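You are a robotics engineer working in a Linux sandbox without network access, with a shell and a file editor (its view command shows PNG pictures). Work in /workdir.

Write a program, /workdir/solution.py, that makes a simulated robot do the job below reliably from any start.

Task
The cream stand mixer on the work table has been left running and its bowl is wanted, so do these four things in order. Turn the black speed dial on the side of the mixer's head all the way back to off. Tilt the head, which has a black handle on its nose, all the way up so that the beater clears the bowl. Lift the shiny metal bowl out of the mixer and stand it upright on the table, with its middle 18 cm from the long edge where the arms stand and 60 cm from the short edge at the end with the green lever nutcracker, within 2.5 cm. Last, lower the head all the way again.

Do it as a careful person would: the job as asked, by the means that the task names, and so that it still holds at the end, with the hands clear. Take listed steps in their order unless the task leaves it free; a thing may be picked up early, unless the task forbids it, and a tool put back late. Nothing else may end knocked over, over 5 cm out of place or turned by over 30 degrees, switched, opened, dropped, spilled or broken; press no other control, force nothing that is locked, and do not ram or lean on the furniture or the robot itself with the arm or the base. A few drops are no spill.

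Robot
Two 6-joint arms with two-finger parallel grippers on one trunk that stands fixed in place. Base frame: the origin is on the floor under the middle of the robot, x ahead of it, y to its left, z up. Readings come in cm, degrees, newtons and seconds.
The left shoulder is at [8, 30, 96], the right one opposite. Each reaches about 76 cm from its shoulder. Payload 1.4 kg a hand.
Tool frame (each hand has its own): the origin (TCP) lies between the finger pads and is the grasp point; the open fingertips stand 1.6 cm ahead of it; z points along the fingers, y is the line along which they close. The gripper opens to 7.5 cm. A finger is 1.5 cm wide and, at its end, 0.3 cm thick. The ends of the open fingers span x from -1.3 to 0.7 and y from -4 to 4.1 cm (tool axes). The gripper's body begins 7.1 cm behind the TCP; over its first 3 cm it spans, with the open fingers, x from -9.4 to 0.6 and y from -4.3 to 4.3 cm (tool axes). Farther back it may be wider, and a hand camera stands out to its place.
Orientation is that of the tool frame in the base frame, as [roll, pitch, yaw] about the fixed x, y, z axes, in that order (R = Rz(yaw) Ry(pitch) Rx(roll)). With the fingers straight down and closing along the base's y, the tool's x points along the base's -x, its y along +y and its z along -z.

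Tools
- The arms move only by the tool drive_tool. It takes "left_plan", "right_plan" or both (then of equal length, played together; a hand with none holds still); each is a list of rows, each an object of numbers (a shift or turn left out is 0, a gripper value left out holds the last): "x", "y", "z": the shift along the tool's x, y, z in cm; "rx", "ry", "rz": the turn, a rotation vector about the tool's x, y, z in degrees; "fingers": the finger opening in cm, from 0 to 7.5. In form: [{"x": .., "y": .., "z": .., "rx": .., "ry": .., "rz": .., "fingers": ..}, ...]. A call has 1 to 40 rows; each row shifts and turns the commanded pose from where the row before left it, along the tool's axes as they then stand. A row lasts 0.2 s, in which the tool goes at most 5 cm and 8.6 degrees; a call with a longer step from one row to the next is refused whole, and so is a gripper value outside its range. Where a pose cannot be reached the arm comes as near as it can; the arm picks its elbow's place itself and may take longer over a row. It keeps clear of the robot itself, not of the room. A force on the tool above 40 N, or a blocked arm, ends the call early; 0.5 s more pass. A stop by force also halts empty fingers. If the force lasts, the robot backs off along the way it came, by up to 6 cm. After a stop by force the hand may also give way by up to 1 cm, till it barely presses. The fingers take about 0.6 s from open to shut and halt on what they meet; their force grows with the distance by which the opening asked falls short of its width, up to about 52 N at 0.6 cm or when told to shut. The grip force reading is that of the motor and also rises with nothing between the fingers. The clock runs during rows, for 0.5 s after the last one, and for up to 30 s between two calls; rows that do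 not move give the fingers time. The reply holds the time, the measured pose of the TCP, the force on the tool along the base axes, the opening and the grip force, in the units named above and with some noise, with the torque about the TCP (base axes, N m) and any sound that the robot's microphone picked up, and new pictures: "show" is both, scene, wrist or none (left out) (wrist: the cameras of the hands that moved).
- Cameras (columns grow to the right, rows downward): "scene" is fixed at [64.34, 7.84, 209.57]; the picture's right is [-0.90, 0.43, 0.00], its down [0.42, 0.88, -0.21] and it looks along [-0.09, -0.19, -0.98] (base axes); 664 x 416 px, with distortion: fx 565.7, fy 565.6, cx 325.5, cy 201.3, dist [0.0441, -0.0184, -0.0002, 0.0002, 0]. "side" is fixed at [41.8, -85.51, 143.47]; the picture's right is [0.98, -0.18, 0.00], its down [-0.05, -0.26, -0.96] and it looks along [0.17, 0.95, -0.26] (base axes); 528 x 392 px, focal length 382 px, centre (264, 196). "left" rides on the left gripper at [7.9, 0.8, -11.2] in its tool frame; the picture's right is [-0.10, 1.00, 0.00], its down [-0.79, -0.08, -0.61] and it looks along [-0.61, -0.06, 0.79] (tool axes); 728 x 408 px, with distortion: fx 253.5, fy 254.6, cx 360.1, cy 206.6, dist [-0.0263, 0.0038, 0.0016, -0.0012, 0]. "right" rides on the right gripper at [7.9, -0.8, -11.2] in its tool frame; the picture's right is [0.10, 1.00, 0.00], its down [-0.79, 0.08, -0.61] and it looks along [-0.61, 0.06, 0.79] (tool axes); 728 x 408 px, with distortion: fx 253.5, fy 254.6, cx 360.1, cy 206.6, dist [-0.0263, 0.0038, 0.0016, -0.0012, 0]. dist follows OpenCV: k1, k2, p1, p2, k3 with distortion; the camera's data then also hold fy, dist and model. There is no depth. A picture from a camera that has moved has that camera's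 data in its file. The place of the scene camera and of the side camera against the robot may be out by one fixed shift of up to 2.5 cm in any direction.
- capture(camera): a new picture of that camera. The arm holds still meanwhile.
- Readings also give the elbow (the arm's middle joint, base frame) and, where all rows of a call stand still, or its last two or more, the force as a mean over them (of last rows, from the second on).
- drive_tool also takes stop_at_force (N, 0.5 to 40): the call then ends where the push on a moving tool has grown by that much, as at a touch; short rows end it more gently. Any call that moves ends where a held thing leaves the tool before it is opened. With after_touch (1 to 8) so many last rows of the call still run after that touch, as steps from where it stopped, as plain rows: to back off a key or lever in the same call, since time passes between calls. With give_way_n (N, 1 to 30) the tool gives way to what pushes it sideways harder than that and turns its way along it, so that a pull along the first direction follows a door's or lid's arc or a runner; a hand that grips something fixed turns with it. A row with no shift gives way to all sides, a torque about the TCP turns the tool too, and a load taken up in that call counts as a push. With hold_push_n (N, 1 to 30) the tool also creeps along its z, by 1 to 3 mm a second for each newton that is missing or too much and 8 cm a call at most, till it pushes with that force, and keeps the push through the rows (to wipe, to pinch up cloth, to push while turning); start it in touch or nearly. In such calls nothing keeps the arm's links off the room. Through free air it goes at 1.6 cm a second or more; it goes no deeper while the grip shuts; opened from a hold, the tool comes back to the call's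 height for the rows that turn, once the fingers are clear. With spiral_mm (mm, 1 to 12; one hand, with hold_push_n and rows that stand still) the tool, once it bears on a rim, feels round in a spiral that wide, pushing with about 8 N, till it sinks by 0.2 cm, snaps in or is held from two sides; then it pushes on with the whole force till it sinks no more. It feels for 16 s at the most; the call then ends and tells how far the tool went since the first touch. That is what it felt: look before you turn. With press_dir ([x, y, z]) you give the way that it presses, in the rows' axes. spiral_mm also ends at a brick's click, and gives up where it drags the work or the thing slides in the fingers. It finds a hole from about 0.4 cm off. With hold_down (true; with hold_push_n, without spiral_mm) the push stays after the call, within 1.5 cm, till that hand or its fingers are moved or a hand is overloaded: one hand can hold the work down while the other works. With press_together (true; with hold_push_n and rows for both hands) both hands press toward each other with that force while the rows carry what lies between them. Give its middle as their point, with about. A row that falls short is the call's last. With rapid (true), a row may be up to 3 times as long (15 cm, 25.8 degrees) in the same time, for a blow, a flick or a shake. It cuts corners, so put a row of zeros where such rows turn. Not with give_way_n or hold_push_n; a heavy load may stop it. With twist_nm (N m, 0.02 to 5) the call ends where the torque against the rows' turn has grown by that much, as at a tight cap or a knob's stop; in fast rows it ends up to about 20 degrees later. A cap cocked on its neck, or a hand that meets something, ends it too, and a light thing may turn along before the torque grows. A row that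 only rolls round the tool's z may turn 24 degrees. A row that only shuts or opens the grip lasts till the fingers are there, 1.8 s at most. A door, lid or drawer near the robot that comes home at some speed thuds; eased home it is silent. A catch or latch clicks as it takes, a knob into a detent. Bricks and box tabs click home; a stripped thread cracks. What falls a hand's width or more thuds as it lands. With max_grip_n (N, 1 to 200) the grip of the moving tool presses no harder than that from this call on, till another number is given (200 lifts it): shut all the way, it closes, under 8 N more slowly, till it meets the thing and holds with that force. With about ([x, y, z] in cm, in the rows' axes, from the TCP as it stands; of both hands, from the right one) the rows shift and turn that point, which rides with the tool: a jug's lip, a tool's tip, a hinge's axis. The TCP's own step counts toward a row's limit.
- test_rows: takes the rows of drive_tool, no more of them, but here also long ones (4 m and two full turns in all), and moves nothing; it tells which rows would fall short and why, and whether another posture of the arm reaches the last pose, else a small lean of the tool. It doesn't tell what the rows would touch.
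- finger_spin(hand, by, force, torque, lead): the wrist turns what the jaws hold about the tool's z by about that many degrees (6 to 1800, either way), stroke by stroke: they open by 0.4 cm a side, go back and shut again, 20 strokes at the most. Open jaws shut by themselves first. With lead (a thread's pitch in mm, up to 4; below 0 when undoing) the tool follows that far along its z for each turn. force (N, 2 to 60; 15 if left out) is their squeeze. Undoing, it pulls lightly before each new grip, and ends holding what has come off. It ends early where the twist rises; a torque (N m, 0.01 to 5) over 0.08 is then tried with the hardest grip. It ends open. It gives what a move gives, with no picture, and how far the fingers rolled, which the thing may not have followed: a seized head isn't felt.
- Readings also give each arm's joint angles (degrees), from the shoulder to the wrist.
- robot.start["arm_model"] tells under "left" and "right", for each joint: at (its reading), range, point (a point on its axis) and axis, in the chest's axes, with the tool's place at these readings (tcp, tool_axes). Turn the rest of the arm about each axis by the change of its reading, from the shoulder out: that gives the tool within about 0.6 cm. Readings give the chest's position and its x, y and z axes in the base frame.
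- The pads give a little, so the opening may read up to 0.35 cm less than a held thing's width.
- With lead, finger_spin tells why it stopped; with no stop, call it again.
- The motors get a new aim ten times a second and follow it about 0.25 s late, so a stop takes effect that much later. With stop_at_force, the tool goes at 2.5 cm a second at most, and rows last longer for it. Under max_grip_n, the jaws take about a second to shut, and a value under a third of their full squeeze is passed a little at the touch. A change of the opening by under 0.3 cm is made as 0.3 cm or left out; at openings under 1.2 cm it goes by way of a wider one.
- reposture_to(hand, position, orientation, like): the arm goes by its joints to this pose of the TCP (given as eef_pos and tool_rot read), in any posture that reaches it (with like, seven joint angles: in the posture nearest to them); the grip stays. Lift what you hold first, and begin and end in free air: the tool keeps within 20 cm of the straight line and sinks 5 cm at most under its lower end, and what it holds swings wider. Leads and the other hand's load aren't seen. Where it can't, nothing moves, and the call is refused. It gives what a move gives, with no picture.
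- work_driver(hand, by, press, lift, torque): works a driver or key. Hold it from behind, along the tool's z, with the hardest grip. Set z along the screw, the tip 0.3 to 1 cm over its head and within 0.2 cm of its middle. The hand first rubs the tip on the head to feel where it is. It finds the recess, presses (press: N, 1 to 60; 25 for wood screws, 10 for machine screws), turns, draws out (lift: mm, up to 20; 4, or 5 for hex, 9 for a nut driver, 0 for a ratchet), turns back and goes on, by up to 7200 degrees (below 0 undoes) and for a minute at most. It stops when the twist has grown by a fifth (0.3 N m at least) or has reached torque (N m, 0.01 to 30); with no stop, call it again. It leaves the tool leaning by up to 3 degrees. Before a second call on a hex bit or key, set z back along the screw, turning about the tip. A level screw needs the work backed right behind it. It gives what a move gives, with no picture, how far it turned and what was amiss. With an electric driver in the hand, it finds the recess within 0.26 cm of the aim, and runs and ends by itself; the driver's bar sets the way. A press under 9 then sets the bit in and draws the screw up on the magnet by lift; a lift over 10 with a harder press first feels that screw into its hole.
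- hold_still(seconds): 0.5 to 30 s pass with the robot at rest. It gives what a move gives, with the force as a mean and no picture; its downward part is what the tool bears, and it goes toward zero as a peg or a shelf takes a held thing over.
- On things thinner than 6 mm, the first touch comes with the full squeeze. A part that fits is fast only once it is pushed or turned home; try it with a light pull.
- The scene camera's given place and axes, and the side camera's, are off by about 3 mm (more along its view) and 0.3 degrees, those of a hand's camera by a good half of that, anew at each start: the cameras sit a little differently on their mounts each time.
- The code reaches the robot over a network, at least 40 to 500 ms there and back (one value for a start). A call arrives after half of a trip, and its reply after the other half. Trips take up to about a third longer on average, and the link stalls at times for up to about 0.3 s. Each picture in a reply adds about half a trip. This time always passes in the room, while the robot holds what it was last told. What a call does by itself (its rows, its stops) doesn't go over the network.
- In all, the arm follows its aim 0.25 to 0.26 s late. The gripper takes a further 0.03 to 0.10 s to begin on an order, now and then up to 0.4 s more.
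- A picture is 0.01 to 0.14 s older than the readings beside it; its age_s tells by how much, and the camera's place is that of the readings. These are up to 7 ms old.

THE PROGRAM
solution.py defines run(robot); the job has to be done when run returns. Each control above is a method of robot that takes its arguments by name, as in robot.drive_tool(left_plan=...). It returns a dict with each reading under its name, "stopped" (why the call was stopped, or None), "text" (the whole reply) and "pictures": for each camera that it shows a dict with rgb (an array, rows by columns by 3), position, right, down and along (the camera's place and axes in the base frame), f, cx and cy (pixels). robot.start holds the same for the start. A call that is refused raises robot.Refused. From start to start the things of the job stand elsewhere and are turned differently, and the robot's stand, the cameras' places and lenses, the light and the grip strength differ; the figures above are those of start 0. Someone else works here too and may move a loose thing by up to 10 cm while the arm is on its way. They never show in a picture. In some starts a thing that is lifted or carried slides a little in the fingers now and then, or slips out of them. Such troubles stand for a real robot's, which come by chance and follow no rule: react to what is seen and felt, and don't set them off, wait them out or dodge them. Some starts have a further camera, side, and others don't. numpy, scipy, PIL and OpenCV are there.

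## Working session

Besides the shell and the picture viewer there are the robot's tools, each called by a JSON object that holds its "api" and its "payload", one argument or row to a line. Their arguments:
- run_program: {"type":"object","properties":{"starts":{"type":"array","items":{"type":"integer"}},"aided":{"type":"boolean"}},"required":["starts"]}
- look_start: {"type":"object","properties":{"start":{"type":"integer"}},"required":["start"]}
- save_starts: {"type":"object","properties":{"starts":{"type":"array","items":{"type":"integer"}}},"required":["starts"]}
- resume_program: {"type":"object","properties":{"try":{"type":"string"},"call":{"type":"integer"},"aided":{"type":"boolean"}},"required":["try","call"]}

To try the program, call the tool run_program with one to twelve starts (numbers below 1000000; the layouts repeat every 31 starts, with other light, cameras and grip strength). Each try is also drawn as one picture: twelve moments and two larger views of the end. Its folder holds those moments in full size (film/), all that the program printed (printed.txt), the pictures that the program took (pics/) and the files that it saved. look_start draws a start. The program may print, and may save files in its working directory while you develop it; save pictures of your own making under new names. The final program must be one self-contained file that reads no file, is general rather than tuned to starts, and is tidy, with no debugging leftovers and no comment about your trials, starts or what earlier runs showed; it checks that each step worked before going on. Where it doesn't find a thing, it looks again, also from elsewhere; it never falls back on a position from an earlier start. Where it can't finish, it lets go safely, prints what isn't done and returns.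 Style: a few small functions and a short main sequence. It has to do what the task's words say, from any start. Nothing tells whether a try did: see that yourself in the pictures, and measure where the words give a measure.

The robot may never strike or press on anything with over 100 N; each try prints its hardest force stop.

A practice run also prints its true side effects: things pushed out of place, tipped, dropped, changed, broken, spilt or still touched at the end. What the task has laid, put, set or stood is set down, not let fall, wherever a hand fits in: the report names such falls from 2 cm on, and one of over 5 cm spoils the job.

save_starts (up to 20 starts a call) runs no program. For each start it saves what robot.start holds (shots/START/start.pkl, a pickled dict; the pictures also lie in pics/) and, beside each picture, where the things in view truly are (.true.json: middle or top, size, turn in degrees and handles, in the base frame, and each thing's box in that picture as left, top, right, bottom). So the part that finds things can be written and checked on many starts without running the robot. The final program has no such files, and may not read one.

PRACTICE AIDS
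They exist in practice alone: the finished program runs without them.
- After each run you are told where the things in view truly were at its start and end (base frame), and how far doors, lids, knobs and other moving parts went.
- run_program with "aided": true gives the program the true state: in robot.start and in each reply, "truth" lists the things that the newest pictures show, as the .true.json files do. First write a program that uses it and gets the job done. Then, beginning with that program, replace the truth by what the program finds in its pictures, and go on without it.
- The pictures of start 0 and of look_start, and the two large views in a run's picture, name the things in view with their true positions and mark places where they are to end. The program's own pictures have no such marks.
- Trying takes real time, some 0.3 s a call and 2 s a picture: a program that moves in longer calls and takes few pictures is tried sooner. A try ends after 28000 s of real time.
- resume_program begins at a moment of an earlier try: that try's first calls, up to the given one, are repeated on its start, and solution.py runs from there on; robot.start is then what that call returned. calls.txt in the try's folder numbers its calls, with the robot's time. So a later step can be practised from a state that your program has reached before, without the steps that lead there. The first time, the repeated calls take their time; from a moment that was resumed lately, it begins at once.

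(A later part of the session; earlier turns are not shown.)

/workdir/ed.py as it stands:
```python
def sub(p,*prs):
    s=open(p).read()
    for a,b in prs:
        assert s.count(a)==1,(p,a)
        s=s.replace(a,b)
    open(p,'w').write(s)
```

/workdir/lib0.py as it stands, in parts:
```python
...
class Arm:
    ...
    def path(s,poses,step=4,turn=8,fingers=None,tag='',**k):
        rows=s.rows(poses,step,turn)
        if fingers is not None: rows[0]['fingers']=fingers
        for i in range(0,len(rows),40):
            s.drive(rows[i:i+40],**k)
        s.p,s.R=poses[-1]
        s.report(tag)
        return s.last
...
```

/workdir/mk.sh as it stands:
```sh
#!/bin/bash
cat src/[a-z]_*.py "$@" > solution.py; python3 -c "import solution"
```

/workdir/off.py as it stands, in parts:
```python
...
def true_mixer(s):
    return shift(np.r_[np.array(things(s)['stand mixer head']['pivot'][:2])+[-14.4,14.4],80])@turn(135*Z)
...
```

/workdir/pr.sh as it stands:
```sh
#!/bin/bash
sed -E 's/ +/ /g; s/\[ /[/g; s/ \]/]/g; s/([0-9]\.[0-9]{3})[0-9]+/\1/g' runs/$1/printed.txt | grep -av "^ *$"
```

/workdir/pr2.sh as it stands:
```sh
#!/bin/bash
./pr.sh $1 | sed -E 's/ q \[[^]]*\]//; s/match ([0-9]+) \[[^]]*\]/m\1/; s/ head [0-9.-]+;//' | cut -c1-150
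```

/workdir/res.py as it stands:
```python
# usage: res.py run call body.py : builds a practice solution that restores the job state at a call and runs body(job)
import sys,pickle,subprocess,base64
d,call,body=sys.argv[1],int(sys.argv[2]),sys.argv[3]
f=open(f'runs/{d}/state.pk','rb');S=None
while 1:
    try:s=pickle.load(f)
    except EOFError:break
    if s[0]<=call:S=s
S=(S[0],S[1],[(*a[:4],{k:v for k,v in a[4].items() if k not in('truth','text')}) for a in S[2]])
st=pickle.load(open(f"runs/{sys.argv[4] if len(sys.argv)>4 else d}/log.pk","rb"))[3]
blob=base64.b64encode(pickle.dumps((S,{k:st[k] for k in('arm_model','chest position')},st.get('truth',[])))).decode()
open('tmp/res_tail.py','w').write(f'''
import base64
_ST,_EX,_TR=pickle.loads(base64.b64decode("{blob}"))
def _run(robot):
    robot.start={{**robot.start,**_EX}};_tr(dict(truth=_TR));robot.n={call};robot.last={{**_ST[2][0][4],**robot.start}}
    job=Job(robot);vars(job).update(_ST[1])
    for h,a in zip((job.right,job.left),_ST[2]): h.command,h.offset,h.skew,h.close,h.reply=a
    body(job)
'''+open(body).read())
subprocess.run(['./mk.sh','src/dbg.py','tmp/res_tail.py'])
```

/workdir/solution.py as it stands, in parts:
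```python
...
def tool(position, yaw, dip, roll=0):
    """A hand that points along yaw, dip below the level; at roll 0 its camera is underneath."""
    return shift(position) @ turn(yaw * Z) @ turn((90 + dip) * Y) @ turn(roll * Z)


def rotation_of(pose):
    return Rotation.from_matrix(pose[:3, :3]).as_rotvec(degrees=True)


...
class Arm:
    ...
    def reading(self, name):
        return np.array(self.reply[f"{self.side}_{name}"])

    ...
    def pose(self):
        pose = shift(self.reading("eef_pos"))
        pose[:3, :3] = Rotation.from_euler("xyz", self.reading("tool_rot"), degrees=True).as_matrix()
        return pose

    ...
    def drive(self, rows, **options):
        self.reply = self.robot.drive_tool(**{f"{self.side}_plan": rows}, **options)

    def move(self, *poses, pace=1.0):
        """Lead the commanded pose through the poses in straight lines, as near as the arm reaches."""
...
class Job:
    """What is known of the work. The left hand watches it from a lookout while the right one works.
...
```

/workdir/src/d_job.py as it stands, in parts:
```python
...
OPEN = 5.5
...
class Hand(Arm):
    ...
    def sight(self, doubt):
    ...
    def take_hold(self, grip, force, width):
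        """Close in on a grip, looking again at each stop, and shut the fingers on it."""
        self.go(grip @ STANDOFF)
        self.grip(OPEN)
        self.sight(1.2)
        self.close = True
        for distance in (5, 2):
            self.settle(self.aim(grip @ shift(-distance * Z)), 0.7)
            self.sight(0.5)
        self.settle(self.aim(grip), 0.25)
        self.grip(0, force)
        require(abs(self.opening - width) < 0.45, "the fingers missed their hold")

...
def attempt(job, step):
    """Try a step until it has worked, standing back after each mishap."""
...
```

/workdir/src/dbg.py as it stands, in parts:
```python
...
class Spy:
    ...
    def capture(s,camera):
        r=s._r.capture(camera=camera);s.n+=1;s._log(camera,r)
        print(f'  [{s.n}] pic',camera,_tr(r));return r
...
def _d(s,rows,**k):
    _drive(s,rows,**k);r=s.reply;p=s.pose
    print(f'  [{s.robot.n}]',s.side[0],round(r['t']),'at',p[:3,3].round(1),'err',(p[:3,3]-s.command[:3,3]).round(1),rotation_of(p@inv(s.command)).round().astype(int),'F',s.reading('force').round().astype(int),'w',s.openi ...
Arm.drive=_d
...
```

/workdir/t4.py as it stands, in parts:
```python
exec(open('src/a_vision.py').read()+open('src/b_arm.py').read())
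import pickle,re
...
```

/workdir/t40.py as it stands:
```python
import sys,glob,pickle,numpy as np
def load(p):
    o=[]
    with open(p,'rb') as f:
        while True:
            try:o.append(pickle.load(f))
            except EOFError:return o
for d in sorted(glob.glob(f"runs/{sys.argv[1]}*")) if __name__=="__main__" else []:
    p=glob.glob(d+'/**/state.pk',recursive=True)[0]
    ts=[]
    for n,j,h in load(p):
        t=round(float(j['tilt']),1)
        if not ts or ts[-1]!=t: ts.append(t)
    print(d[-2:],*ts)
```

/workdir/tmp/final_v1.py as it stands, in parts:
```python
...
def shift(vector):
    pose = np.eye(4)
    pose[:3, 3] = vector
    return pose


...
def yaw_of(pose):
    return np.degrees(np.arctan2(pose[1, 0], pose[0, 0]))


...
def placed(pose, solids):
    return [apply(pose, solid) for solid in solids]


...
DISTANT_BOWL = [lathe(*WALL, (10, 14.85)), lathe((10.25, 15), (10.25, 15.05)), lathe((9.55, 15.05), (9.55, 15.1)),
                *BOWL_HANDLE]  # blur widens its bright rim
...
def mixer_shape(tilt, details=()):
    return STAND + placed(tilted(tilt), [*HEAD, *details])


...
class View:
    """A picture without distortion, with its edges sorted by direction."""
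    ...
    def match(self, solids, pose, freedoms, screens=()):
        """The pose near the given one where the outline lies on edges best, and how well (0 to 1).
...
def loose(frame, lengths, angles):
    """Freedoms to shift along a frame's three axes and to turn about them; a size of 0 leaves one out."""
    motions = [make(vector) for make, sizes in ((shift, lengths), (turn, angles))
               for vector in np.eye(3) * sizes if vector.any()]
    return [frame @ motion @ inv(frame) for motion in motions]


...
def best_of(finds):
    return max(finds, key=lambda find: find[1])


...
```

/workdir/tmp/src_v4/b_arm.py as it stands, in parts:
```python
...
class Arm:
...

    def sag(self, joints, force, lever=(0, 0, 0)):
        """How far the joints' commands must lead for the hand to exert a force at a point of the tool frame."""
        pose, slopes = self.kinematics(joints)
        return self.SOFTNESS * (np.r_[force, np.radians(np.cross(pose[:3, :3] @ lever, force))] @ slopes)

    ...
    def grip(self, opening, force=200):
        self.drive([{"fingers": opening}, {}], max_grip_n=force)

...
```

```bash
cd /workdir && ./pr2.sh 031_start1033 | awk '/Done: tilt/{f=1} f' | awk '/TAKE_HOLD/{g=1} g' | head -70; ./pr2.sh 031_start1033 | grep -a "Trouble\|TAKE_HOLD"
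```

```text
TAKE_HOLD right [2.72 -1.72 -0.3] [-3. 1. -3.] 0.99 51.7
 [76] r 128 at [57.1 -26.9 97.7] err [0.2 -2.1 -5.1] [-2 6 1] F [0 0 -6] w 0.99 
 [77] r 129 at [56.9 -26.1 98.9] err [1.1 -2.6 -2.8] [-3 1 2] F [6 -1 -2] w 0.99 
 [78] r 131 at [57.2 -25.9 98.1] err [2.2 -2.9 2.4] [-4 -8 3] F [-5 -2 5] w 0.99 
 [79] r 133 at [57.8 -22.4 99.8] err [0.9 -2.3 -3.6] [-3 2 1] F [7 -2 -5] w 0.99 
 [80] r 135 at [57. -28.8 95.8] err [1.6 -1.9 1.1] [-3 -4 5] F [-2 -1 3] w 0.99 
 [81] pic left bowl [-1.1 1.9 4.9] yaw 8.0 tilt 14
DRAW_UPRIGHT [-1. 0. 4.] 0 bowl [-1.1 1.9 4.9] yaw 8.0 tilt 14
Trouble: the bowl slid in the fingers
 [82] r 137 at [57.8 -29.8 95.6] err [0.9 -1. -0.2] [-1 -1 5] F [-8 5 0] w 0.99 
 [83] r 138 at [58.5 -30.8 95.7] err [1.6 -2. -0.1] [-3 -2 3] F [-2 1 1] w 5.55 
 [84] r 140 at [52.5 -38.7 96.5] err [2.1 -2.5 -1.] [-3 -1 2] F [2 1 -3] w 5.55 
 [85] r 141 at [43.7 -29. 102.9] err [1.4 -2.7 -0.9] [-4 -4 3] F [4 -3 1] w 5.55 
 [86] r 144 at [45.4 -34.9 112.] err [1.3 -1.9 -0.3] [-4 -3 3] F [-1 1 2] w 5.55 
 [87] r 145 at [45.4 -34.9 112.] err [1.3 -1.9 -0.3] [-4 -3 3] F [-1 1 2] w 5.55 
 [88] pic scene bowl [-1.9 1.5 4.] yaw 8.0 tilt 0
 m15 d [-0. 0. 0.] [-0. -0. -0.] fit 0.331
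 m15 d [-0. 0. 0.] [0. -0. -0.] fit 0.329
 [89] pic left bowl [-1.9 1.5 4.] yaw 8.0 tilt 0
 m8 d [1. 3.6 -0.] [0.1 0.1 8.1] fit 0.048
 m8 d [-0.2 -2. 0.] [0.1 0.1 7.1] fit 0.216
WATCH_BOWL [-2.3 1.6 4.1] 7.1 miss 36.4
 [90] r 154 at [53.2 -39.4 99.1] err [2. -2.3 0.3] [-4 -3 3] F [-6 7 -1] w 5.55 
 [91] pic left bowl [-1.9 1.5 4.] yaw 8.0 tilt 0
 m8 d [-4.3 -0.3 0.] [0.1 0.1 6.3] fit 0.068
 m8 d [0.1 -0. 0.] [-0. -0. -0.1] fit 0.214
WATCH_BOWL [-2.3 1.6 4.1] 7.0 miss 36.4
 [92] r 158 at [53.2 -39.4 99.1] err [2. -2.3 0.3] [-4 -3 3] F [-4 5 -2] w 5.55 
 [93] r 158 at [53.2 -39.4 99.1] err [2. -2.3 0.3] [-4 -3 3] F [-4 4 0] w 5.55 
 [94] pic right bowl [-1.9 1.5 4.] yaw 8.0 tilt 0
 m16 d [0.3 -0.3 -0.] [0.3 -0.4 0.4] fit 0.215
 [95] r 162 at [56.9 -35.6 97.4] err [2.1 -2.4 0.9] [-4 -4 3] F [-1 1 1] w 5.55 
 [96] r 163 at [54.4 -33.5 94.7] err [2. -2.7 -0.6] [-3 -3 3] F [3 -3 0] w 5.55 
 [97] r 165 at [55.8 -33. 100.6] err [1.6 -2.1 -0.9] [-3 -2 3] F [-4 2 -3] w 5.55 
 [98] r 167 at [55.7 -35.3 92.6] err [2.3 -2.6 0.3] [-4 -3 3] F [-5 3 1] w 5.55 
 [99] pic right bowl [-1.9 1.5 4.] yaw 8.0 tilt 0
 m16 d [-0.5 -0.2 -0.1] [-0.2 0.4 -0.1] fit 0.209
 [100] r 170 at [57.6 -33.7 95.1] err [1.6 -2.6 -0.2] [-3 -3 3] F [-9 4 -1] w 5.55 
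 [101] r 171 at [56.1 -31.2 94.7] err [1.9 -2.6 -0.7] [-3 -3 3] F [5 -2 0] w 5.55 
 [102] pic right bowl [-2. 1.5 4.] yaw 9.0 tilt 0
 m16 d [-0.1 0.2 0.1] [0. 0. 0.6] fit 0.185
 [103] r 174 at [59.2 -32. 94.3] err [1.6 -2.4 0.2] [-3 -3 3] F [-8 3 -1] w 5.55 
 [104] r 175 at [57.2 -29.8 93.6] err [1.9 -2.6 -0.6] [-3 -3 3] F [7 -4 -1] w 5.55 
 [105] r 177 at [58.1 -29.6 97.6] err [1.2 -2.4 -1.5] [-3 -1 3] F [-3 0 -2] w 5.55 
 [106] r 179 at [58.3 -32. 91.6] err [2.1 -2.6 0.3] [-4 -3 3] F [2 0 1] w 5.55 
 [107] r 180 at [57.6 -31.5 91.6] err [1.3 -2.1 0.3] [-1 -1 3] F [-2 1 2] w 0.99 
TAKE_HOLD right [3.13 -1.35 -0.18] [-3. 0. -3.] 0.99 51.8
 [108] r 183 at [58.7 -31. 96.9] err [0.7 -2.2 -5.] [-4 6 0] F [-5 3 -7] w 0.99 
 [109] r 184 at [57.5 -30.2 97.6] err [1.2 -2.8 -3.8] [-4 3 0] F [8 -3 -4] w 0.99 
 [110] r 185 at [59.7 -29.7 98.2] err [0.5 -1.9 -1.8] [-2 3 2] F [-10 4 -3] w 0.99 
 [111] r 187 at [59. -27.4 98.7] err [1.3 -3.1 -3.6] [-4 2 0] F [1 -2 -3] w 0.99 
 [112] r 188 at [57.4 -25.6 98.5] err [1.9 -3.5 -1.5] [-5 -3 1] F [6 -4 0] w 0.99 
 [113] r 190 at [57.9 -25.3 98.1] err [3.2 -3.6 3.5] [-5 -12 2] F [-3 -1 7] w 0.99 
 [114] r 192 at [58.2 -22.5 99.] err [0.7 -2.7 -3.9] [-3 4 1] F [5 -2 -3] w 0.99 
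 [115] r 194 at [57.6 -21.4 98.8] err [1.8 -3.4 -1.5] [-5 -3 0] F [4 -2 0] w 0.99 
 [116] r 195 at [57.7 -21.2 98.6] err [3.1 -4. 3.1] [-5 -12 0] F [-6 -2 5] w 0.99 
 [117] r 197 at [57.4 -17.6 99.] err [0.3 -2.4 -4.6] [-4 4 2] F [-2 0 -3] w 0.99 
 [118] r 199 at [57.2 -17. 99.] err [1.4 -3.3 -1.9] [-5 -3 1] F [0 -2 -3] w 0.99 
 [119] r 200 at [56.5 -15.7 98.7] err [3.2 -4.1 1.6] [-6 -11 -1] F [-4 -2 4] w 0.99 
 [120] r 203 at [57.1 -13. 99.2] err [0.1 -2.5 -2.5] [-4 1 3] F [-2 -2 2] w 0.99 
 [121] r 205 at [56.3 -6.4 100.4] err [2.2 -3.5 1.2] [-4 -9 0] F [1 -2 3] w 0.99 
 [122] r 207 at [46.3 -14. 91.9] err [3.2 -3.5 1.4] [-4 -12 2] F [-2 0 3] w 0.99 
 [123] pic left bowl [16.3 -0.7 0.8] yaw 2.0 tilt 14
DRAW_UPRIGHT [20. -3.7 0.] 1 bowl [16.3 -0.7 0.8] yaw 2.0 tilt 14
Trouble: the bowl slid in the fingers
 [124] r 209 at [46.4 -15.9 90.] err [0.2 -1.9 -1.9] [-2 0 6] F [-4 1 1] w 0.99 
 [125] r 210 at [47.4 -17. 90.1] err [1.1 -3. -1.8] [-3 -2 3] F [-3 0 0] w 5.47 
 [126] r 212 at [41.5 -24.7 91.4] err [2. -3.4 -1.5] [-3 -3 2] F [2 1 -3] w 5.47 
 [127] r 214 at [31.1 -13.2 96.6] err [0.7 -3.5 -3.] [-4 -3 3] F [3 0 -2] w 5.47 
 [128] r 216 at [45.3 -35.3 111.4] err [1.2 -1.9 -0.7] [-3 -2 2] F [-4 4 0] w 5.47 
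TAKE_HOLD right [-0.16 -0.17 0.01] [0. -0. -0.] 3.15 19.6
TAKE_HOLD right [0.01 0.09 -0.09] [-0. -0. -1.] 1.52 30.4
TAKE_HOLD right [2.72 -1.72 -0.3] [-3. 1. -3.] 0.99 51.7
Trouble: the bowl slid in the fingers
TAKE_HOLD right [3.13 -1.35 -0.18] [-3. 0. -3.] 0.99 51.8
Trouble: the bowl slid in the fingers
Trouble: the fingers missed their hold
Trouble: the fingers missed their hold
Trouble: the right hand's camera does not see the work where it was expected
TAKE_HOLD right [-0.05 -2.49 -2.58] [2. -1. -13.] 0.99 51.6
Trouble: the bowl slid in the fingers
Trouble: the fingers missed their hold
Trouble: the fingers missed their hold
```

View /workdir/runs/031_start1033/film.png

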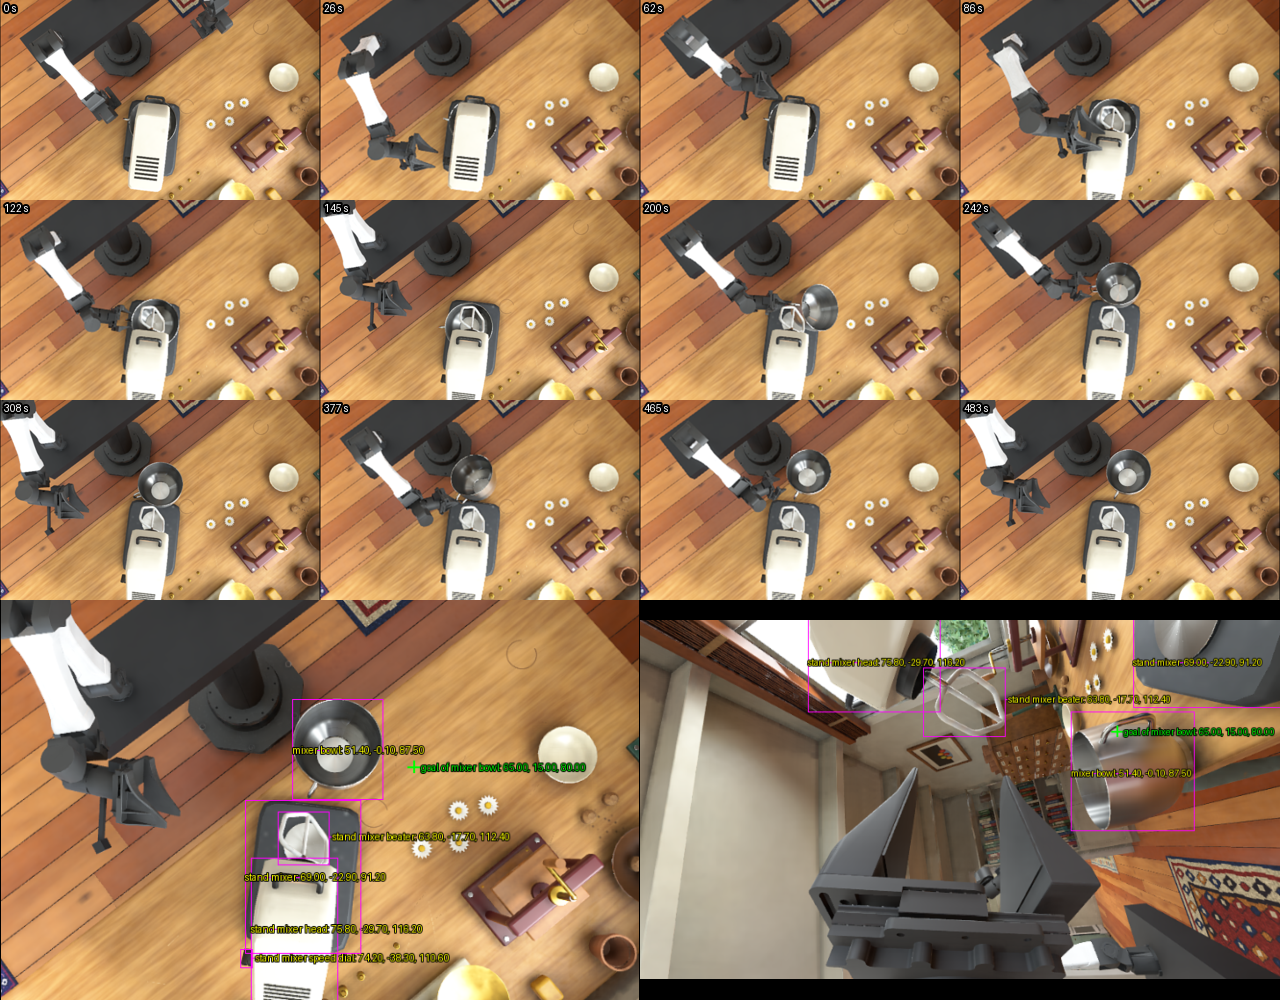

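```bash
cd /workdir && ./pr.sh 031_start1033 | awk '/TAKE_HOLD/{n++} n==2' | grep -av "match\|pic " | head -34 | cut -c1-260; grep -ah -o "\] [^]]*out of reach.*" runs/0[23]*/printed.txt | cut -c1-330 | head -4; grep -ac "out of reach" runs/02[6-9]*/printed.txt runs/031*/printed.txt | grep -v ":0"
```

```text
TAKE_HOLD right [0.01 0.09 -0.09] [-0. -0. -1.] 1.52 30.4
 [40] r 71 at [56. -14.6 109.5] err [0.3 0.8 -6.1] [-5 8 2] F [-5 1 -9] w 1.44 q [10 18 127 -71 54 -77] 
 [41] r 72 at [56.1 -14.8 110.2] err [0.5 1.8 -8.1] [-5 12 3] F [-3 2 -12] w 1.44 q [10 17 126 -69 53 -75] 
 [42] r 73 at [56.7 -15.4 113.2] err [1.5 2. -7.9] [-4 13 4] F [-1 2 -11] w 1.37 q [9 16 123 -68 54 -73] 
 [43] r 74 at [57.5 -16.3 116.2] err [1.4 2.4 -7.6] [-4 12 5] F [-3 2 -9] w 1.33 q [8 13 118 -60 55 -67] 
 [44] r 75 at [58.6 -17.4 119.] err [1.2 2.7 -7.1] [-4 11 5] F [-2 2 -8] w 1.33 q [7 11 112 -51 55 -61] 
 [45] r 76 at [59.9 -18.7 121.6] err [1.1 3. -6.5] [-3 10 6] F [0 3 -6] w 1.29 q [5 11 104 -42 55 -55] 
 [46] r 78 at [61.2 -20. 123.7] err [0.6 3.4 -5.9] [-3 9 6] F [-5 5 -8] w 1.29 q [3 12 95 -34 54 -49] 
 [47] r 79 at [62.8 -21.6 125.8] err [0.5 3.7 -5.1] [-3 8 7] F [-8 5 -9] w 1.29 q [1 16 85 -26 53 -44] 
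 [48] r 80 at [64.4 -23.3 127.6] err [0.1 4.1 -4.1] [-2 6 8] F [-7 6 -7] w 1.29 q [-2 20 73 -18 52 -38] 
 [49] r 81 at [66.3 -25.2 129.1] err [-0.2 4.4 -3.] [-2 5 8] F [-13 8 -12] w 1.25 q [-4 27 58 -9 50 -32] 
 [50] r 83 at [66.7 -25.5 129.1] err [-2.2 6.5 -3.] [-2 7 16] F [-13 5 -5] w 1.41 q [-6 38 34 10 42 -27] 
 [51] r 84 at [66.4 -24.8 128.9] err [-0.3 0.6 -0.2] [-2 -1 2] F [-12 1 -10] w 1.29 q [-6 37 36 9 40 -29] 
 [52] r 86 at [66.2 -24.6 129.1] err [-0.6 0.9 0.] [-4 -3 3] F [-7 0 -4] w 5.43 q [-6 37 36 10 38 -32] right hand out of reach, approached as far as the arm can: row 1 (row 1: the arm is stretched; short by 0.0 cm and 5.0 degrees)
 [53] r 88 at [60.3 -32.6 127.6] err [0.9 -0.4 -0.6] [-3 -2 3] F [7 -1 4] w 5.43 q [-17 20 65 -6 28 -28] 
WATCH_TILT 50.0
Done: tilt the head up
 [55] r 94 at [45.2 -36.2 111.5] err [1.3 -2. -0.8] [-3 -2 3] F [4 -1 2] w 5.43 q [-32 -8 132 -35 12 -63] 
WATCH_BOWL [0. 0. 4.] 0.0 miss 33.6
 [58] r 102 at [50.1 -36.3 98.5] err [1.5 -2.4 -0.3] [-4 -3 2] F [-5 6 -2] w 5.43 q [-25 17 101 28 28 -58] 
WATCH_BOWL [0. 0. 4.] 0.0 miss 33.6
 [60] r 105 at [50.1 -36.3 98.5] err [1.5 -2.4 -0.3] [-4 -3 2] F [-3 4 -1] w 5.43 q [-25 17 101 28 28 -58] 
 [61] r 106 at [50.1 -36.3 98.5] err [1.5 -2.4 -0.3] [-4 -3 2] F [-4 4 -1] w 5.43 q [-25 17 101 28 28 -58] 
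 [63] r 109 at [54.4 -31.8 96.8] err [1.9 -2.5 0.2] [-3 -3 3] F [3 -3 2] w 5.43 q [-16 20 105 6 35 -42] 
 [64] r 110 at [52.4 -29.4 95.2] err [1.8 -2.6 -0.9] [-3 -2 3] F [6 -3 -1] w 5.43 q [-14 16 113 0 38 -33] 
 [65] r 111 at [53.7 -29.3 99.1] err [1.4 -2.3 -1.3] [-3 -2 3] F [0 -1 -2] w 5.43 q [-13 15 107 5 38 -33] 
 [66] r 113 at [53.7 -32.5 93.5] err [2. -2.6 0.2] [-3 -3 3] F [-2 1 2] w 5.43 q [-16 21 110 2 38 -42] 
 [68] r 116 at [55.7 -30.2 94.8] err [1.2 -2.9 -0.6] [-3 -2 2] F [-5 0 0] w 5.43 q [-13 23 105 1 39 -38] 
 [69] r 117 at [54.8 -27.2 94.8] err [1.6 -2.7 -1.] [-3 -2 3] F [6 -2 0] w 5.43 q [-10 20 110 -6 40 -30] 
 [71] r 119 at [57.5 -27.8 94.2] err [1.5 -2.4 -0.2] [-3 -3 3] F [-8 2 -1] w 5.47 q [-10 26 103 -3 40 -34] 
 [72] r 121 at [55.9 -25.9 93.6] err [1.7 -2.7 -1.] [-3 -2 3] F [8 -2 0] w 5.43 q [-8 23 110 -9 43 -27] 
 [73] r 122 at [56.9 -25.3 96.7] err [1.3 -2.3 -1.7] [-3 -2 3] F [-2 1 -3] w 5.43 q [-7 21 106 -6 44 -26] 
 [74] r 124 at [56.6 -28. 92.3] err [1.9 -2.6 -0.1] [-3 -3 3] F [-2 1 1] w 5.43 q [-10 26 107 -5 41 -35] 
 [75] r 126 at [56.1 -27.6 92.1] err [1.4 -2.2 -0.3] [-2 -2 3] F [-2 1 2] w 0.99 q [-10 26 107 -4 39 -35] 
]  right hand out of reach, approached as far as the arm can: row 1 (row 1: joint 4 at its end (1 is at the shoulder); short by 0.0 cm and 3.0 degrees)
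]  right hand out of reach, approached as far as the arm can: row 3 (row 3: joint 4 at its end (1 is at the shoulder); short by 1.4 cm and 1.0 degrees)
]  right hand out of reach, approached as far as the arm can: row 1 (row 1: the arm is stretched; short by 0.0 cm and 5.0 degrees)
]  right hand out of reach, approached as far as the arm can: row 5 (row 5: joint 6 at its end (1 is at the shoulder); short by 0.9 cm and 0.0 degrees)
runs/027_start42/printed.txt:2
runs/031_start1033/printed.txt:2
```

```bash
cd /workdir && export OMP_NUM_THREADS=1 OPENBLAS_NUM_THREADS=1; cat > t43.py <<'EOF'
import glob,re,collections,numpy as np
from t40 import load
np.set_printoptions(precision=2,suppress=True)
for n,j,h in load('runs/031_start1033/state.pk'):
    if 49<=n<=53: print(n,h[0][0][:3,3],[l for l in h[0][4]['text'].split('\n') if not l.startswith(('left_','right_','chest','t:'))])
C=collections.Counter()
for p in sorted(glob.glob('runs/02[6-9]*/state.pk')+glob.glob('runs/031*/state.pk')):
    seen=set()
    for n,j,h in load(p):
        for a in h:
            t=a[4].get('text','')
            if t in seen: continue
            seen.add(t)
            for l in t.split('\n'):
                if not l.startswith(('left_','right_','chest','t:')):
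                    C[re.sub(r'[\d.]+(, [\d.]+)*','N',l)[:230]]+=1
                    if 'out of reach' in l: print(p[5:-9],n,l[-90:])
for k,v in C.most_common(14): print(v,k)
EOF
python3 t43.py
```

```text
49 [ 66.53 -29.58 132.15] ["right joints allow a turn about the tool's z of: [140.0, -80.0]"]
50 [ 68.92 -31.92 132.09] ["right joints allow a turn about the tool's z of: [10.0, -90.0]"]
51 [ 66.73 -25.46 129.11] ["right joints allow a turn about the tool's z of: [10.0, -90.0]"]
52 [ 66.73 -25.46 129.11] ['right hand out of reach, approached as far as the arm can: row 1 (row 1: the arm is stretched; short by 0.0 cm and 5.0 degrees)', "right joints allow a turn about the tool's z of: [10.0, -80.0]"]
53 [ 59.38 -32.18 128.2 ] ["right joints allow a turn about the tool's z of: [140.0, -90.0]"]
027_start42 146  row 1 (row 1: joint 4 at its end (1 is at the shoulder); short by 0.0 cm and 3.0 degrees)
027_start42 147  row 3 (row 3: joint 4 at its end (1 is at the shoulder); short by 1.4 cm and 1.0 degrees)
031_start1033 52 s far as the arm can: row 1 (row 1: the arm is stretched; short by 0.0 cm and 5.0 degrees)
031_start1033 201  row 5 (row 5: joint 6 at its end (1 is at the shoulder); short by 0.9 cm and 0.0 degrees)
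4675 right joints allow a turn about the tool's z of: [N, -N]
150 left joints allow a turn about the tool's z of: [N, -N]
99 heard: click
8 right joints allow a turn about the tool's z of: [N]
8 stopped in row N (right hand): the held thing left the tool; the commanded pose is now the measured one
3 right hand out of reach, approached as far as the arm can: row N (row N: joint N at its end (N is at the shoulder); short by N cm and N degrees)
1 right hand out of reach, approached as far as the arm can: row N (row N: the arm is stretched; short by N cm and N degrees)
```

```bash
cd /workdir && cat > tmp/rp.py <<'EOF'
def _run(robot):
    job=Job(robot);h=job.right
    P=[tool([36,-38,97],0,60),tool([40,-30,110],40,0,-60),tool([38,-36,100],40,20)]
    h.move(P[0]);h.move(P[1]);h.move(P[2])
    for k in range(3):
        h.move(P[k])
        h.drive([dict(x=1,y=1,rx=3,ry=2)])
        asked=h.pose
        h.reply=robot.reposture_to(hand='right',position=h.reading('eef_pos').tolist(),orientation=h.reading('tool_rot').tolist(),like=h.reading('joint angles').tolist())
        print('REPOSTURE',(h.pose-asked)[:3,3],rotation_of(h.pose@inv(asked)),h.reply['t'],h.reply['stopped'],[l for l in h.reply['text'].split('\n') if not l.startswith(('left_','right_','chest','t:'))])
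        h.command=asked
        h.move(P[0]);h.move(P[1]);h.move(P[2])
EOF
./mk.sh src/dbg.py tmp/rp.py; sed -i "s/'err',(p\[:3,3\]-s.command\[:3,3\]).round(1),rotation_of(p@inv(s.command)).round().astype(int)/'err',(p[:3,3]-s.command[:3,3]).round(2),rotation_of(p@inv(s.command)).round(2)/" solution.py
```

```text
(no output)
```

{"api": "run_program", "payload": {
  "starts": [1033],
  "aided": true
}}

```text
start 1033: the program ran to its end; ended at 41 s after 23 calls; force stops 0; side effects: none; picture: runs/032_start1033/film.png
truly, at the start (base frame, cm): stand mixer speed dial middle [69.9, -34.1, 108.8], turned to 60.0 degrees (shut 0.0, open 120.0); stand mixer head middle [69.8, -23.6, 108.6], turned to -0.0 degrees (shut 0.0, open 50.0); mixer bowl middle [62.8, -19.2, 91.6], turned -135.0 degrees; work table top [90.0, -40.0, 80.0], turned -90.0 degrees; stand mixer beater middle [64.1, -18.0, 93.1], turned to 2952.6 degrees (shut 0.0, open 180.0); stand mixer middle [69.0, -22.9, 91.2], turned -135.0 degrees; daisy head middle [80.5, 16.6, 80.7], turned -50.0 degrees
truly, at the end (base frame, cm): stand mixer speed dial middle [69.9, -34.1, 108.8], turned to 60.0 degrees (shut 0.0, open 120.0); stand mixer head middle [69.8, -23.6, 108.6], turned to -0.0 degrees (shut 0.0, open 50.0); mixer bowl middle [62.8, -19.2, 91.6], turned -135.0 degrees; work table top [90.0, -40.0, 80.0], turned -90.0 degrees; stand mixer beater middle [64.1, -17.9, 93.1], turned to 17838.6 degrees (shut 0.0, open 180.0); stand mixer middle [69.0, -22.9, 91.2], turned -135.0 degrees; daisy head middle [80.5, 16.6, 80.7], turned -50.0 degrees
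truly, parts that move: stand mixer speed dial turns from 0 (shut) to 120 (open) degrees: 60 at the start, 60 to 60 on the way, 60 at the end; stand mixer head turns from 0 (shut) to 50 (open) degrees: -0 at the start, -0 to -0 on the way, -0 at the end; stand mixer beater turns from 0 (shut) to 180 (open) degrees: 2952.6 at the start, 2952.6 to 17838.6 on the way, 17838.6 at the end
```

```bash
cd /workdir && ./pr2.sh 032_start1033; cp tmp/final_v1.py solution.py
```

```text
start dial 60.0; goal [22.7 -23.97 0.]
 [1] r 2 at [35.9 -38. 96.9] err [-0.09 0.03 -0.11] [-0.17 0.3 -0.1] F [6 -3 3] w 7.49 
 [2] r 5 at [40. -30. 110.2] err [0.03 0.04 0.22] [-0.11 0.13 0.1] F [0 1 2] w 7.49 
 [3] r 7 at [38. -35.8 100.] err [-0.02 0.2 -0.02] [-0.25 -0.08 0.04] F [1 -1 1] w 7.49 
 [4] r 9 at [35.9 -38.1 96.8] err [-0.11 -0.1 -0.18] [-0.17 -0.2 0.1] F [-5 1 -5] w 7.49 
 [5] r 10 at [35.4 -37.2 96.4] err [-0.59 0.85 -0.57] [-2.62 1.6 -1.46] F [-1 0 -1] w 7.49 
REPOSTURE [-0.04 0. -0.02] [0.09 0.1 0.05] 11.0 None []
 [7] r 12 at [35.9 -37.9 96.9] err [-0.13 0.09 -0.11] [-0.26 0.2 -0.35] F [-2 3 -2] w 7.49 
 [8] r 15 at [40.1 -29.8 110.3] err [0.06 0.16 0.26] [0.1 0.19 0.05] F [0 1 2] w 7.49 
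 [9] r 17 at [37.9 -35.9 99.9] err [-0.07 0.11 -0.08] [-0.13 -0.11 0.03] F [-2 4 0] w 7.49 
 [10] r 20 at [40. -30.1 110.] err [0.03 -0.09 -0.03] [0.29 0.58 0.15] F [1 -3 -1] w 7.49 
 [11] r 21 at [40.3 -30.3 108.9] err [0.32 -0.32 -1.06] [0.75 -1.4 -3.1] F [3 -3 1] w 7.49 
REPOSTURE [0. -0.04 0.01] [-0.08 -0.06 0.] 21.6 None []
 [13] r 25 at [36. -37.8 96.9] err [-0.05 0.17 -0.09] [-0.08 -0.4 0.75] F [-7 2 -4] w 7.49 
 [14] r 28 at [40. -30. 110.2] err [0. 0.02 0.18] [0.09 -0.26 -0.25] F [0 1 3] w 7.49 
 [15] r 30 at [37.9 -35.7 99.8] err [-0.06 0.31 -0.15] [0.12 -0.03 0.09] F [-2 5 -3] w 7.49 
 [16] r 31 at [37.9 -35.7 99.9] err [-0.09 0.31 -0.14] [0.17 0.01 -0.02] F [-1 3 -1] w 7.49 
 [17] r 32 at [37.2 -35.5 99.1] err [-0.81 0.51 -0.88] [-1.95 0.71 -2.41] F [2 -5 2] w 7.49 
REPOSTURE [-0.17 0.02 -0.16] [0.31 0.26 -0.08] 33.0 None []
 [19] r 35 at [35.9 -38. 96.9] err [-0.12 0.04 -0.11] [0.09 -0.4 0.05] F [-2 0 -3] w 7.49 
 [20] r 38 at [40. -30. 110.2] err [-0.05 0.05 0.25] [0.19 -0.07 -0.3] F [0 0 2] w 7.49 
 [21] r 41 at [37.9 -35.9 99.8] err [-0.11 0.13 -0.16] [-0.04 0.1 0.19] F [-2 6 -2] w 7.49 
END dial 60.0 ERR 34.3 33.0
```

```bash
cd /workdir && cat > solution.py <<'EOF'
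def run(robot):
    s=robot.start
    print({k:v for k,v in s.items() if k.startswith('right_') and 'elbow' not in k},s.get('stopped'))
    for c in ('left','right','scene'):
        r=robot.capture(camera=c)
    print([{k:t[k] for k in ('centre','yaw','tilt')} for t in r['truth'] if t['name']=='mixer bowl'])
EOF
```

```text
(no output)
```

{"api": "resume_program", "payload": {
  "try": "030_start1330",
  "call": 78,
  "aided": true
}}

```text
start 1330: the program ran to its end; ended at 173 s after 3 calls; force stops 0; side effects: mixer bowl tipped; mixer bowl is still touched; picture: runs/033_start1330/film.png
truly, at the start (base frame, cm): stand mixer speed dial middle [69.9, -19.6, 108.8], turned to 60.0 degrees (shut 0.0, open 120.0); stand mixer head middle [69.8, -9.1, 108.6], turned to -0.0 degrees (shut 0.0, open 50.0); mixer bowl middle [62.8, -4.7, 91.6], turned -135.0 degrees; stand mixer beater middle [64.1, -3.5, 93.1], turned to 2952.6 degrees (shut 0.0, open 180.0); stand mixer middle [69.0, -8.4, 91.2], turned -135.0 degrees; daisy head middle [80.5, 31.1, 80.7], turned -50.0 degrees; daisy head middle [82.0, 18.1, 80.7], turned 30.0 degrees
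truly, at the end (base frame, cm): stand mixer speed dial middle [74.2, -23.9, 110.6], turned to 0.0 degrees (shut 0.0, open 120.0); stand mixer head middle [75.8, -15.2, 116.2], turned to 49.9 degrees (shut 0.0, open 50.0); mixer bowl middle [51.7, 8.9, 87.6], turned -122.0 degrees; stand mixer beater middle [63.8, -3.2, 112.4], turned to 19686.0 degrees (shut 0.0, open 180.0); stand mixer middle [69.0, -8.4, 91.2], turned -135.0 degrees; daisy head middle [82.0, 18.1, 80.7], turned 30.0 degrees; daisy head middle [80.5, 31.1, 80.7], turned -50.0 degrees; daisy head middle [86.5, 26.1, 80.7], turned -10.0 degrees; flower press crank middle [98.0, 21.0, 108.4], turned to 0.0 degrees (shut 0.0, open 1800.0); daisy head middle [84.0, 37.6, 80.7], turned -90.0 degrees
truly, parts that move: stand mixer speed dial turns from 0 (shut) to 120 (open) degrees: 60 at the start, -0 to 60 on the way, 0 at the end; stand mixer head turns from 0 (shut) to 50 (open) degrees: -0 at the start, -0 to 50 on the way, 49.9 at the end; stand mixer beater turns from 0 (shut) to 180 (open) degrees: 2952.6 at the start, 2952.6 to 19686 on the way, 19686 at the end; typewriter Z key slides from 0 (shut) to 12 (open) mm: -0 at the start, -0 to -0 on the way, -0 at the end; typewriter A key slides from 0 (shut) to 12 (open) mm: -0 at the start, -0 to -0 on the way, -0 at the end; typewriter Q key slides from 0 (shut) to 12 (open) mm: -0 at the start, -0 to -0 on the way, -0 at the end; typewriter X key slides from 0 (shut) to 12 (open) mm: -0 at the start, -0 to -0 on the way, -0 at the end; typewriter 1 key slides from 0 (shut) to 12 (open) mm: -0 at the start, -0 to -0 on the way, -0 at the end
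{'right_eef_pos': [57.56, 9.99, 102.48], 'right_tool_rot': [-165.7, 82.3, -119.7], 'right_force': [1.5, 0.2, -1.2], 'right_wrist_torque': [-0.12, 0.1, 0.08], 'right_gripper_width': 0.0, 'right_gripper_force': 38.6, 'right_joint angles': [35.4, 37.2, 0.0, 82.7, -22.3, 79.6, -3.3]} stopped in row 4 (right hand): the held thing left the tool; the commanded pose is now the measured one
[{'centre': [51.7, 8.9, 87.6], 'yaw': -122.0, 'tilt': 44}]
```

{"api": "resume_program", "payload": {
  "try": "030_start1330",
  "call": 77,
  "aided": true
}}

```text
start 1330: the program ran to its end; ended at 170 s after 3 calls; force stops 0; side effects: mixer bowl is still touched; picture: runs/034_start1330/film.png
truly, at the start (base frame, cm): stand mixer speed dial middle [69.9, -19.6, 108.8], turned to 60.0 degrees (shut 0.0, open 120.0); stand mixer head middle [69.8, -9.1, 108.6], turned to -0.0 degrees (shut 0.0, open 50.0); mixer bowl middle [62.8, -4.7, 91.6], turned -135.0 degrees; stand mixer beater middle [64.1, -3.5, 93.1], turned to 2952.6 degrees (shut 0.0, open 180.0); stand mixer middle [69.0, -8.4, 91.2], turned -135.0 degrees; daisy head middle [80.5, 31.1, 80.7], turned -50.0 degrees; daisy head middle [82.0, 18.1, 80.7], turned 30.0 degrees
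truly, at the end (base frame, cm): stand mixer speed dial middle [74.2, -23.9, 110.6], turned to 0.0 degrees (shut 0.0, open 120.0); stand mixer head middle [75.8, -15.2, 116.2], turned to 49.9 degrees (shut 0.0, open 50.0); mixer bowl middle [62.6, 10.3, 93.0], turned -135.0 degrees; stand mixer beater middle [63.8, -3.2, 112.4], turned to 19686.0 degrees (shut 0.0, open 180.0); stand mixer middle [69.0, -8.4, 91.2], turned -135.0 degrees; daisy head middle [82.0, 18.1, 80.7], turned 30.0 degrees; daisy head middle [80.5, 31.1, 80.7], turned -50.0 degrees; daisy head middle [86.5, 26.1, 80.7], turned -10.0 degrees; 20 gram weight middle [96.0, -1.4, 81.0], turned -90.0 degrees; 20 gram weight middle [96.0, -6.9, 81.0], turned -90.0 degrees
truly, parts that move: stand mixer speed dial turns from 0 (shut) to 120 (open) degrees: 60 at the start, -0 to 60 on the way, 0 at the end; stand mixer head turns from 0 (shut) to 50 (open) degrees: -0 at the start, -0 to 50 on the way, 49.9 at the end; stand mixer beater turns from 0 (shut) to 180 (open) degrees: 2952.6 at the start, 2952.6 to 19686 on the way, 19686 at the end; typewriter Z key slides from 0 (shut) to 12 (open) mm: -0 at the start, -0 to -0 on the way, -0 at the end; typewriter A key slides from 0 (shut) to 12 (open) mm: -0 at the start, -0 to -0 on the way, -0 at the end; typewriter Q key slides from 0 (shut) to 12 (open) mm: -0 at the start, -0 to -0 on the way, -0 at the end; typewriter X key slides from 0 (shut) to 12 (open) mm: -0 at the start, -0 to -0 on the way, -0 at the end; typewriter 1 key slides from 0 (shut) to 12 (open) mm: -0 at the start, -0 to -0 on the way, -0 at the end
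{'right_eef_pos': [56.15, 3.51, 95.78], 'right_tool_rot': [179.6, 70.0, -134.9], 'right_force': [-9.3, -7.2, -6.1], 'right_wrist_torque': [-0.42, 0.32, 0.1], 'right_gripper_width': 0.78, 'right_gripper_force': 51.2, 'right_joint angles': [30.2, 33.2, 0.0, 93.7, -16.2, 75.6, -5.2]} None
[{'centre': [62.6, 10.3, 93.0], 'yaw': -135.0, 'tilt': 1}]
```

```bash
cd /workdir && export OMP_NUM_THREADS=1 OPENBLAS_NUM_THREADS=1; cp tmp/final_v1.py solution.py; cat runs/030_start1330/pics/108_left.json | head -c 500; echo
cat > t44.py <<'EOF'
import sys,glob,json
from solution import *
from PIL import Image
from t30 import true_mixer
np.set_printoptions(precision=1,suppress=True,linewidth=200)
def pic(p):
    d=json.load(open(p+'.json'));d['rgb']=np.array(Image.open(p+'.png').convert('RGB'));return d
if __name__=='__main__':
  for n in sys.argv[1:]:
    v=View(pic(f'runs/030_start1330/pics/{n}_left'))
    W,f=best_of(v.match(mixer_shape(50),true_mixer(1330),loose(shift(v.pose[:3,3]),(1,1,.15),3)) for _ in range(3))
    g=W@shift([13,-13,0]);o=[]
    for doubt,lean in ((1.5,0),(1.5,4),(5,0),(10,0),(10,0)):
        B,fit=v.match(DISTANT_BOWL,g,loose(g,doubt*(X+Y),(lean,lean,12)),placed(W,mixer_shape(50)));B=inv(W)@B
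        o.append(f'{B[:2,3]} {yaw_of(B):.0f} {fit:.3f};')
    print(n,round(f,2),*o,flush=True)
EOF
(python3 t44.py 108 118 126 133 141 & python3 t44.py 148 156 161 166 172; wait)
python3 - <<'EOF'
import glob,pickle,numpy as np
from t40 import load
H,F=[],[]
for p in glob.glob('runs/029*/match.pk')+glob.glob('runs/031*/match.pk'):
    best={}
    for n,solids,pose,a,k,P,sc in load(p):
        if len(solids)==8 and len(a)==2: best[n]=max(best.get(n,(0,0)),(sc,len(a[0])))
    for sc,l in best.values(): (H if l==5 else F).append(round(float(sc),3))
print('held',sorted(H)[:8],len(H),'free',sorted(F)[:12],len(F))
EOF
```

```text
{"position": [18.77, 46.1, 117.72], "right": [0.1975, 0.9789, 0.053], "down": [0.3769, -0.1257, 0.9177], "along": [0.905, -0.1612, -0.3937], "f": 253.5, "cx": 360.1, "cy": 206.6, "fy": 254.6, "dist": [-0.0263, 0.0038, 0.0016, -0.0012, 0], "model": "radial", "age_s": 0.03}
148 0.16 [ 16.5 -11.2] 10 0.031; [ 13.2 -16.7] -26 0.055; [  2.8 -20.5] 23 0.097; [  2.8 -20.6] 22 0.091; [  2.8 -20.5] 23 0.094;
108 0.15 [14.9 -8.7] 1 0.036; [ 12.8 -13.4] -15 0.064; [  3.1 -20.5] 24 0.096; [  3.1 -20.6] 38 0.095; [  3.1 -20.5] 24 0.096;
156 0.13 [ 14.8 -13.3] -17 0.044; [ 15.  -12.6] -8 0.048; [10.5 -4.5] -5 0.081; [ 9.9 -5.2] 1 0.077; [ 9.9 -5.2] 2 0.078;
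118 0.13 [ 15.  -13.2] -4 0.044; [ 14.8 -12.9] -6 0.044; [10.4 -4.6] -6 0.075; [10.5 -4. ] 10 0.072; [10.7 -4. ] 12 0.075;
161 0.08 [ 12.6 -11.2] -37 0.020; [  8.6 -12.8] -13 0.056; [14.8 -3.8] 7 0.081; [14.8 -3.8] 12 0.083; [-4.7 -6. ] 22 0.076;
126 0.18 [ 16.4 -13.9] 3 0.040; [ 17.2 -15.5] -5 0.068; [ 18.2 -16. ] -2 0.063; [ 18.3 -16. ] -0 0.064; [ 18.4 -16.1] 1 0.067;
166 0.1 [ 15.2 -11.7] -16 0.024; [ 12.8 -12.5] -14 0.042; [12.5 -2.9] 10 0.088; [12.5 -3. ] 9 0.090; [12.5 -2.9] 10 0.088;
133 0.18 [ 16. -14.] -0 0.036; [ 15.  -14.9] -7 0.064; [ 18.2 -16.1] -1 0.061; [ 18.2 -16.1] -1 0.062; [ 18.1 -16. ] -1 0.067;
172 0.09 [ 16.9 -10.7] -15 0.026; [ 14.3 -12.1] -12 0.029; [13.1 -3.1] 9 0.096; [13.1 -3.1] 10 0.099; [13.1 -3.1] 10 0.101;
141 0.16 [ 16.4 -11.2] 9 0.033; [ 13.3 -16.9] -23 0.057; [  2.9 -20.5] 23 0.091; [  2.8 -20.6] 23 0.090; [  2.8 -20.5] 23 0.092;
held [0.179, 0.18, 0.182, 0.186, 0.192, 0.193, 0.197, 0.205] 27 free [0.051, 0.117, 0.135, 0.14, 0.14, 0.141, 0.18, 0.18, 0.182, 0.183, 0.185, 0.186] 70
```

```bash
cd /workdir && cat > /tmp/e.py <<'EOF'
import sys; sys.path.insert(0,'/workdir')
from ed import sub
sub('src/b_arm.py',
('''    def sag(self, joints''','''    def reset_command(self):
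        """Make the measured pose the commanded one, which is known only roughly once a row has fallen short."""
        where = dict(position="eef_pos", orientation="tool_rot", like="joint angles")
        reply = self.robot.reposture_to(hand=self.side, **{key: self.reading(name).tolist() for key, name in where.items()})
        self.command, self.reply = self.pose, reply

    def sag(self, joints'''))
sub('src/d_job.py',
('''        self.grip(OPEN)
        self.sight(1.2)
''','''        self.grip(OPEN)
        self.reset_command()
        self.sight(1.2)
'''))
EOF
python3 /tmp/e.py; ./pr2.sh 031_start1330 | awk '/TAKE_HOLD/{n++} n==3' | head -9
cat > tmp/body.py <<'EOF'
def body(job):
    for h in (job.right,job.left):
        h.reply=job.robot.hold_still(seconds=0.5);h.reset_command();h.close=False
    job.bowl=shift([14,-14,6])
    attempt(job,move_bowl)
EOF
```

```text
TAKE_HOLD right [0.13 0.07 0.09] [0. 0. 1.] 0.78 51.0
 [71] r 144 at [56.2 -11.1 95.7] err [-1.8 -0.8 -8.4] [-4 15 -2] F [4 1 -8] w 0.78 
 [72] r 146 at [56.5 -6.1 95.5] err [-2.2 -1.3 -8.] [-5 14 -1] F [-6 -3 -9] w 0.78 
 [73] r 148 at [56.5 -1.3 95.8] err [-2.1 -1.4 -8.2] [-7 13 -1] F [-7 -4 -5] w 0.78 
 [74] r 150 at [56.2 3.4 95.6] err [-2. -1.5 -8.5] [-8 13 -1] F [-8 -6 -6] w 0.78 
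 [75] r 152 at [56.1 8.1 95.8] err [-1.7 -1.6 -8.8] [-9 12 0] F [0 0 -6] w 0.78 
 [76] r 153 at [56.1 9.6 93.3] err [-2. -1.8 -9.7] [-10 14 0] F [-8 -6 -6] w 0.78 
 [77] r 155 at [56.2 11.1 91.5] err [-2. -1.9 -9.6] [-11 13 0] F [-6 -6 -5] w 0.78 
 [78] r 157 at [56.7 15.6 91.8] err [-1.7 -1.6 -9.1] [-11 11 1] F [-10 -11 -5] w 0.78 
```

```bash
cd /workdir && python3 res.py 031_start1330 75 tmp/body.py && echo ok
```

```text
ok
```

{"api": "resume_program", "payload": {
  "try": "030_start1330",
  "call": 84,
  "aided": true
}}

```text
start 1330: the program ran to its end; ended at 398 s after 102 calls; force stops 0; side effects: mixer bowl tipped; picture: runs/035_start1330/film.png
truly, at the start (base frame, cm): stand mixer speed dial middle [69.9, -19.6, 108.8], turned to 60.0 degrees (shut 0.0, open 120.0); stand mixer head middle [69.8, -9.1, 108.6], turned to -0.0 degrees (shut 0.0, open 50.0); mixer bowl middle [62.8, -4.7, 91.6], turned -135.0 degrees; stand mixer beater middle [64.1, -3.5, 93.1], turned to 2952.6 degrees (shut 0.0, open 180.0); stand mixer middle [69.0, -8.4, 91.2], turned -135.0 degrees; daisy head middle [80.5, 31.1, 80.7], turned -50.0 degrees; daisy head middle [82.0, 18.1, 80.7], turned 30.0 degrees
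truly, at the end (base frame, cm): stand mixer speed dial middle [74.2, -23.9, 110.6], turned to 0.0 degrees (shut 0.0, open 120.0); stand mixer head middle [75.8, -15.2, 116.2], turned to 49.9 degrees (shut 0.0, open 50.0); mixer bowl middle [51.6, 8.5, 87.5], turned -123.0 degrees; stand mixer beater middle [63.8, -3.2, 112.4], turned to 19686.0 degrees (shut 0.0, open 180.0); stand mixer middle [69.0, -8.4, 91.2], turned -135.0 degrees
truly, parts that move: stand mixer speed dial turns from 0 (shut) to 120 (open) degrees: 60 at the start, 0 to 60 on the way, 0 at the end; stand mixer head turns from 0 (shut) to 50 (open) degrees: -0 at the start, -0 to 49.9 on the way, 49.9 at the end; stand mixer beater turns from 0 (shut) to 180 (open) degrees: 2952.6 at the start, 2952.6 to 19686 on the way, 19686 at the end; flower press crank turns from 0 (shut) to 1800 (open) degrees: 0 at the start, 0 to 0 on the way, 0 at the end
```

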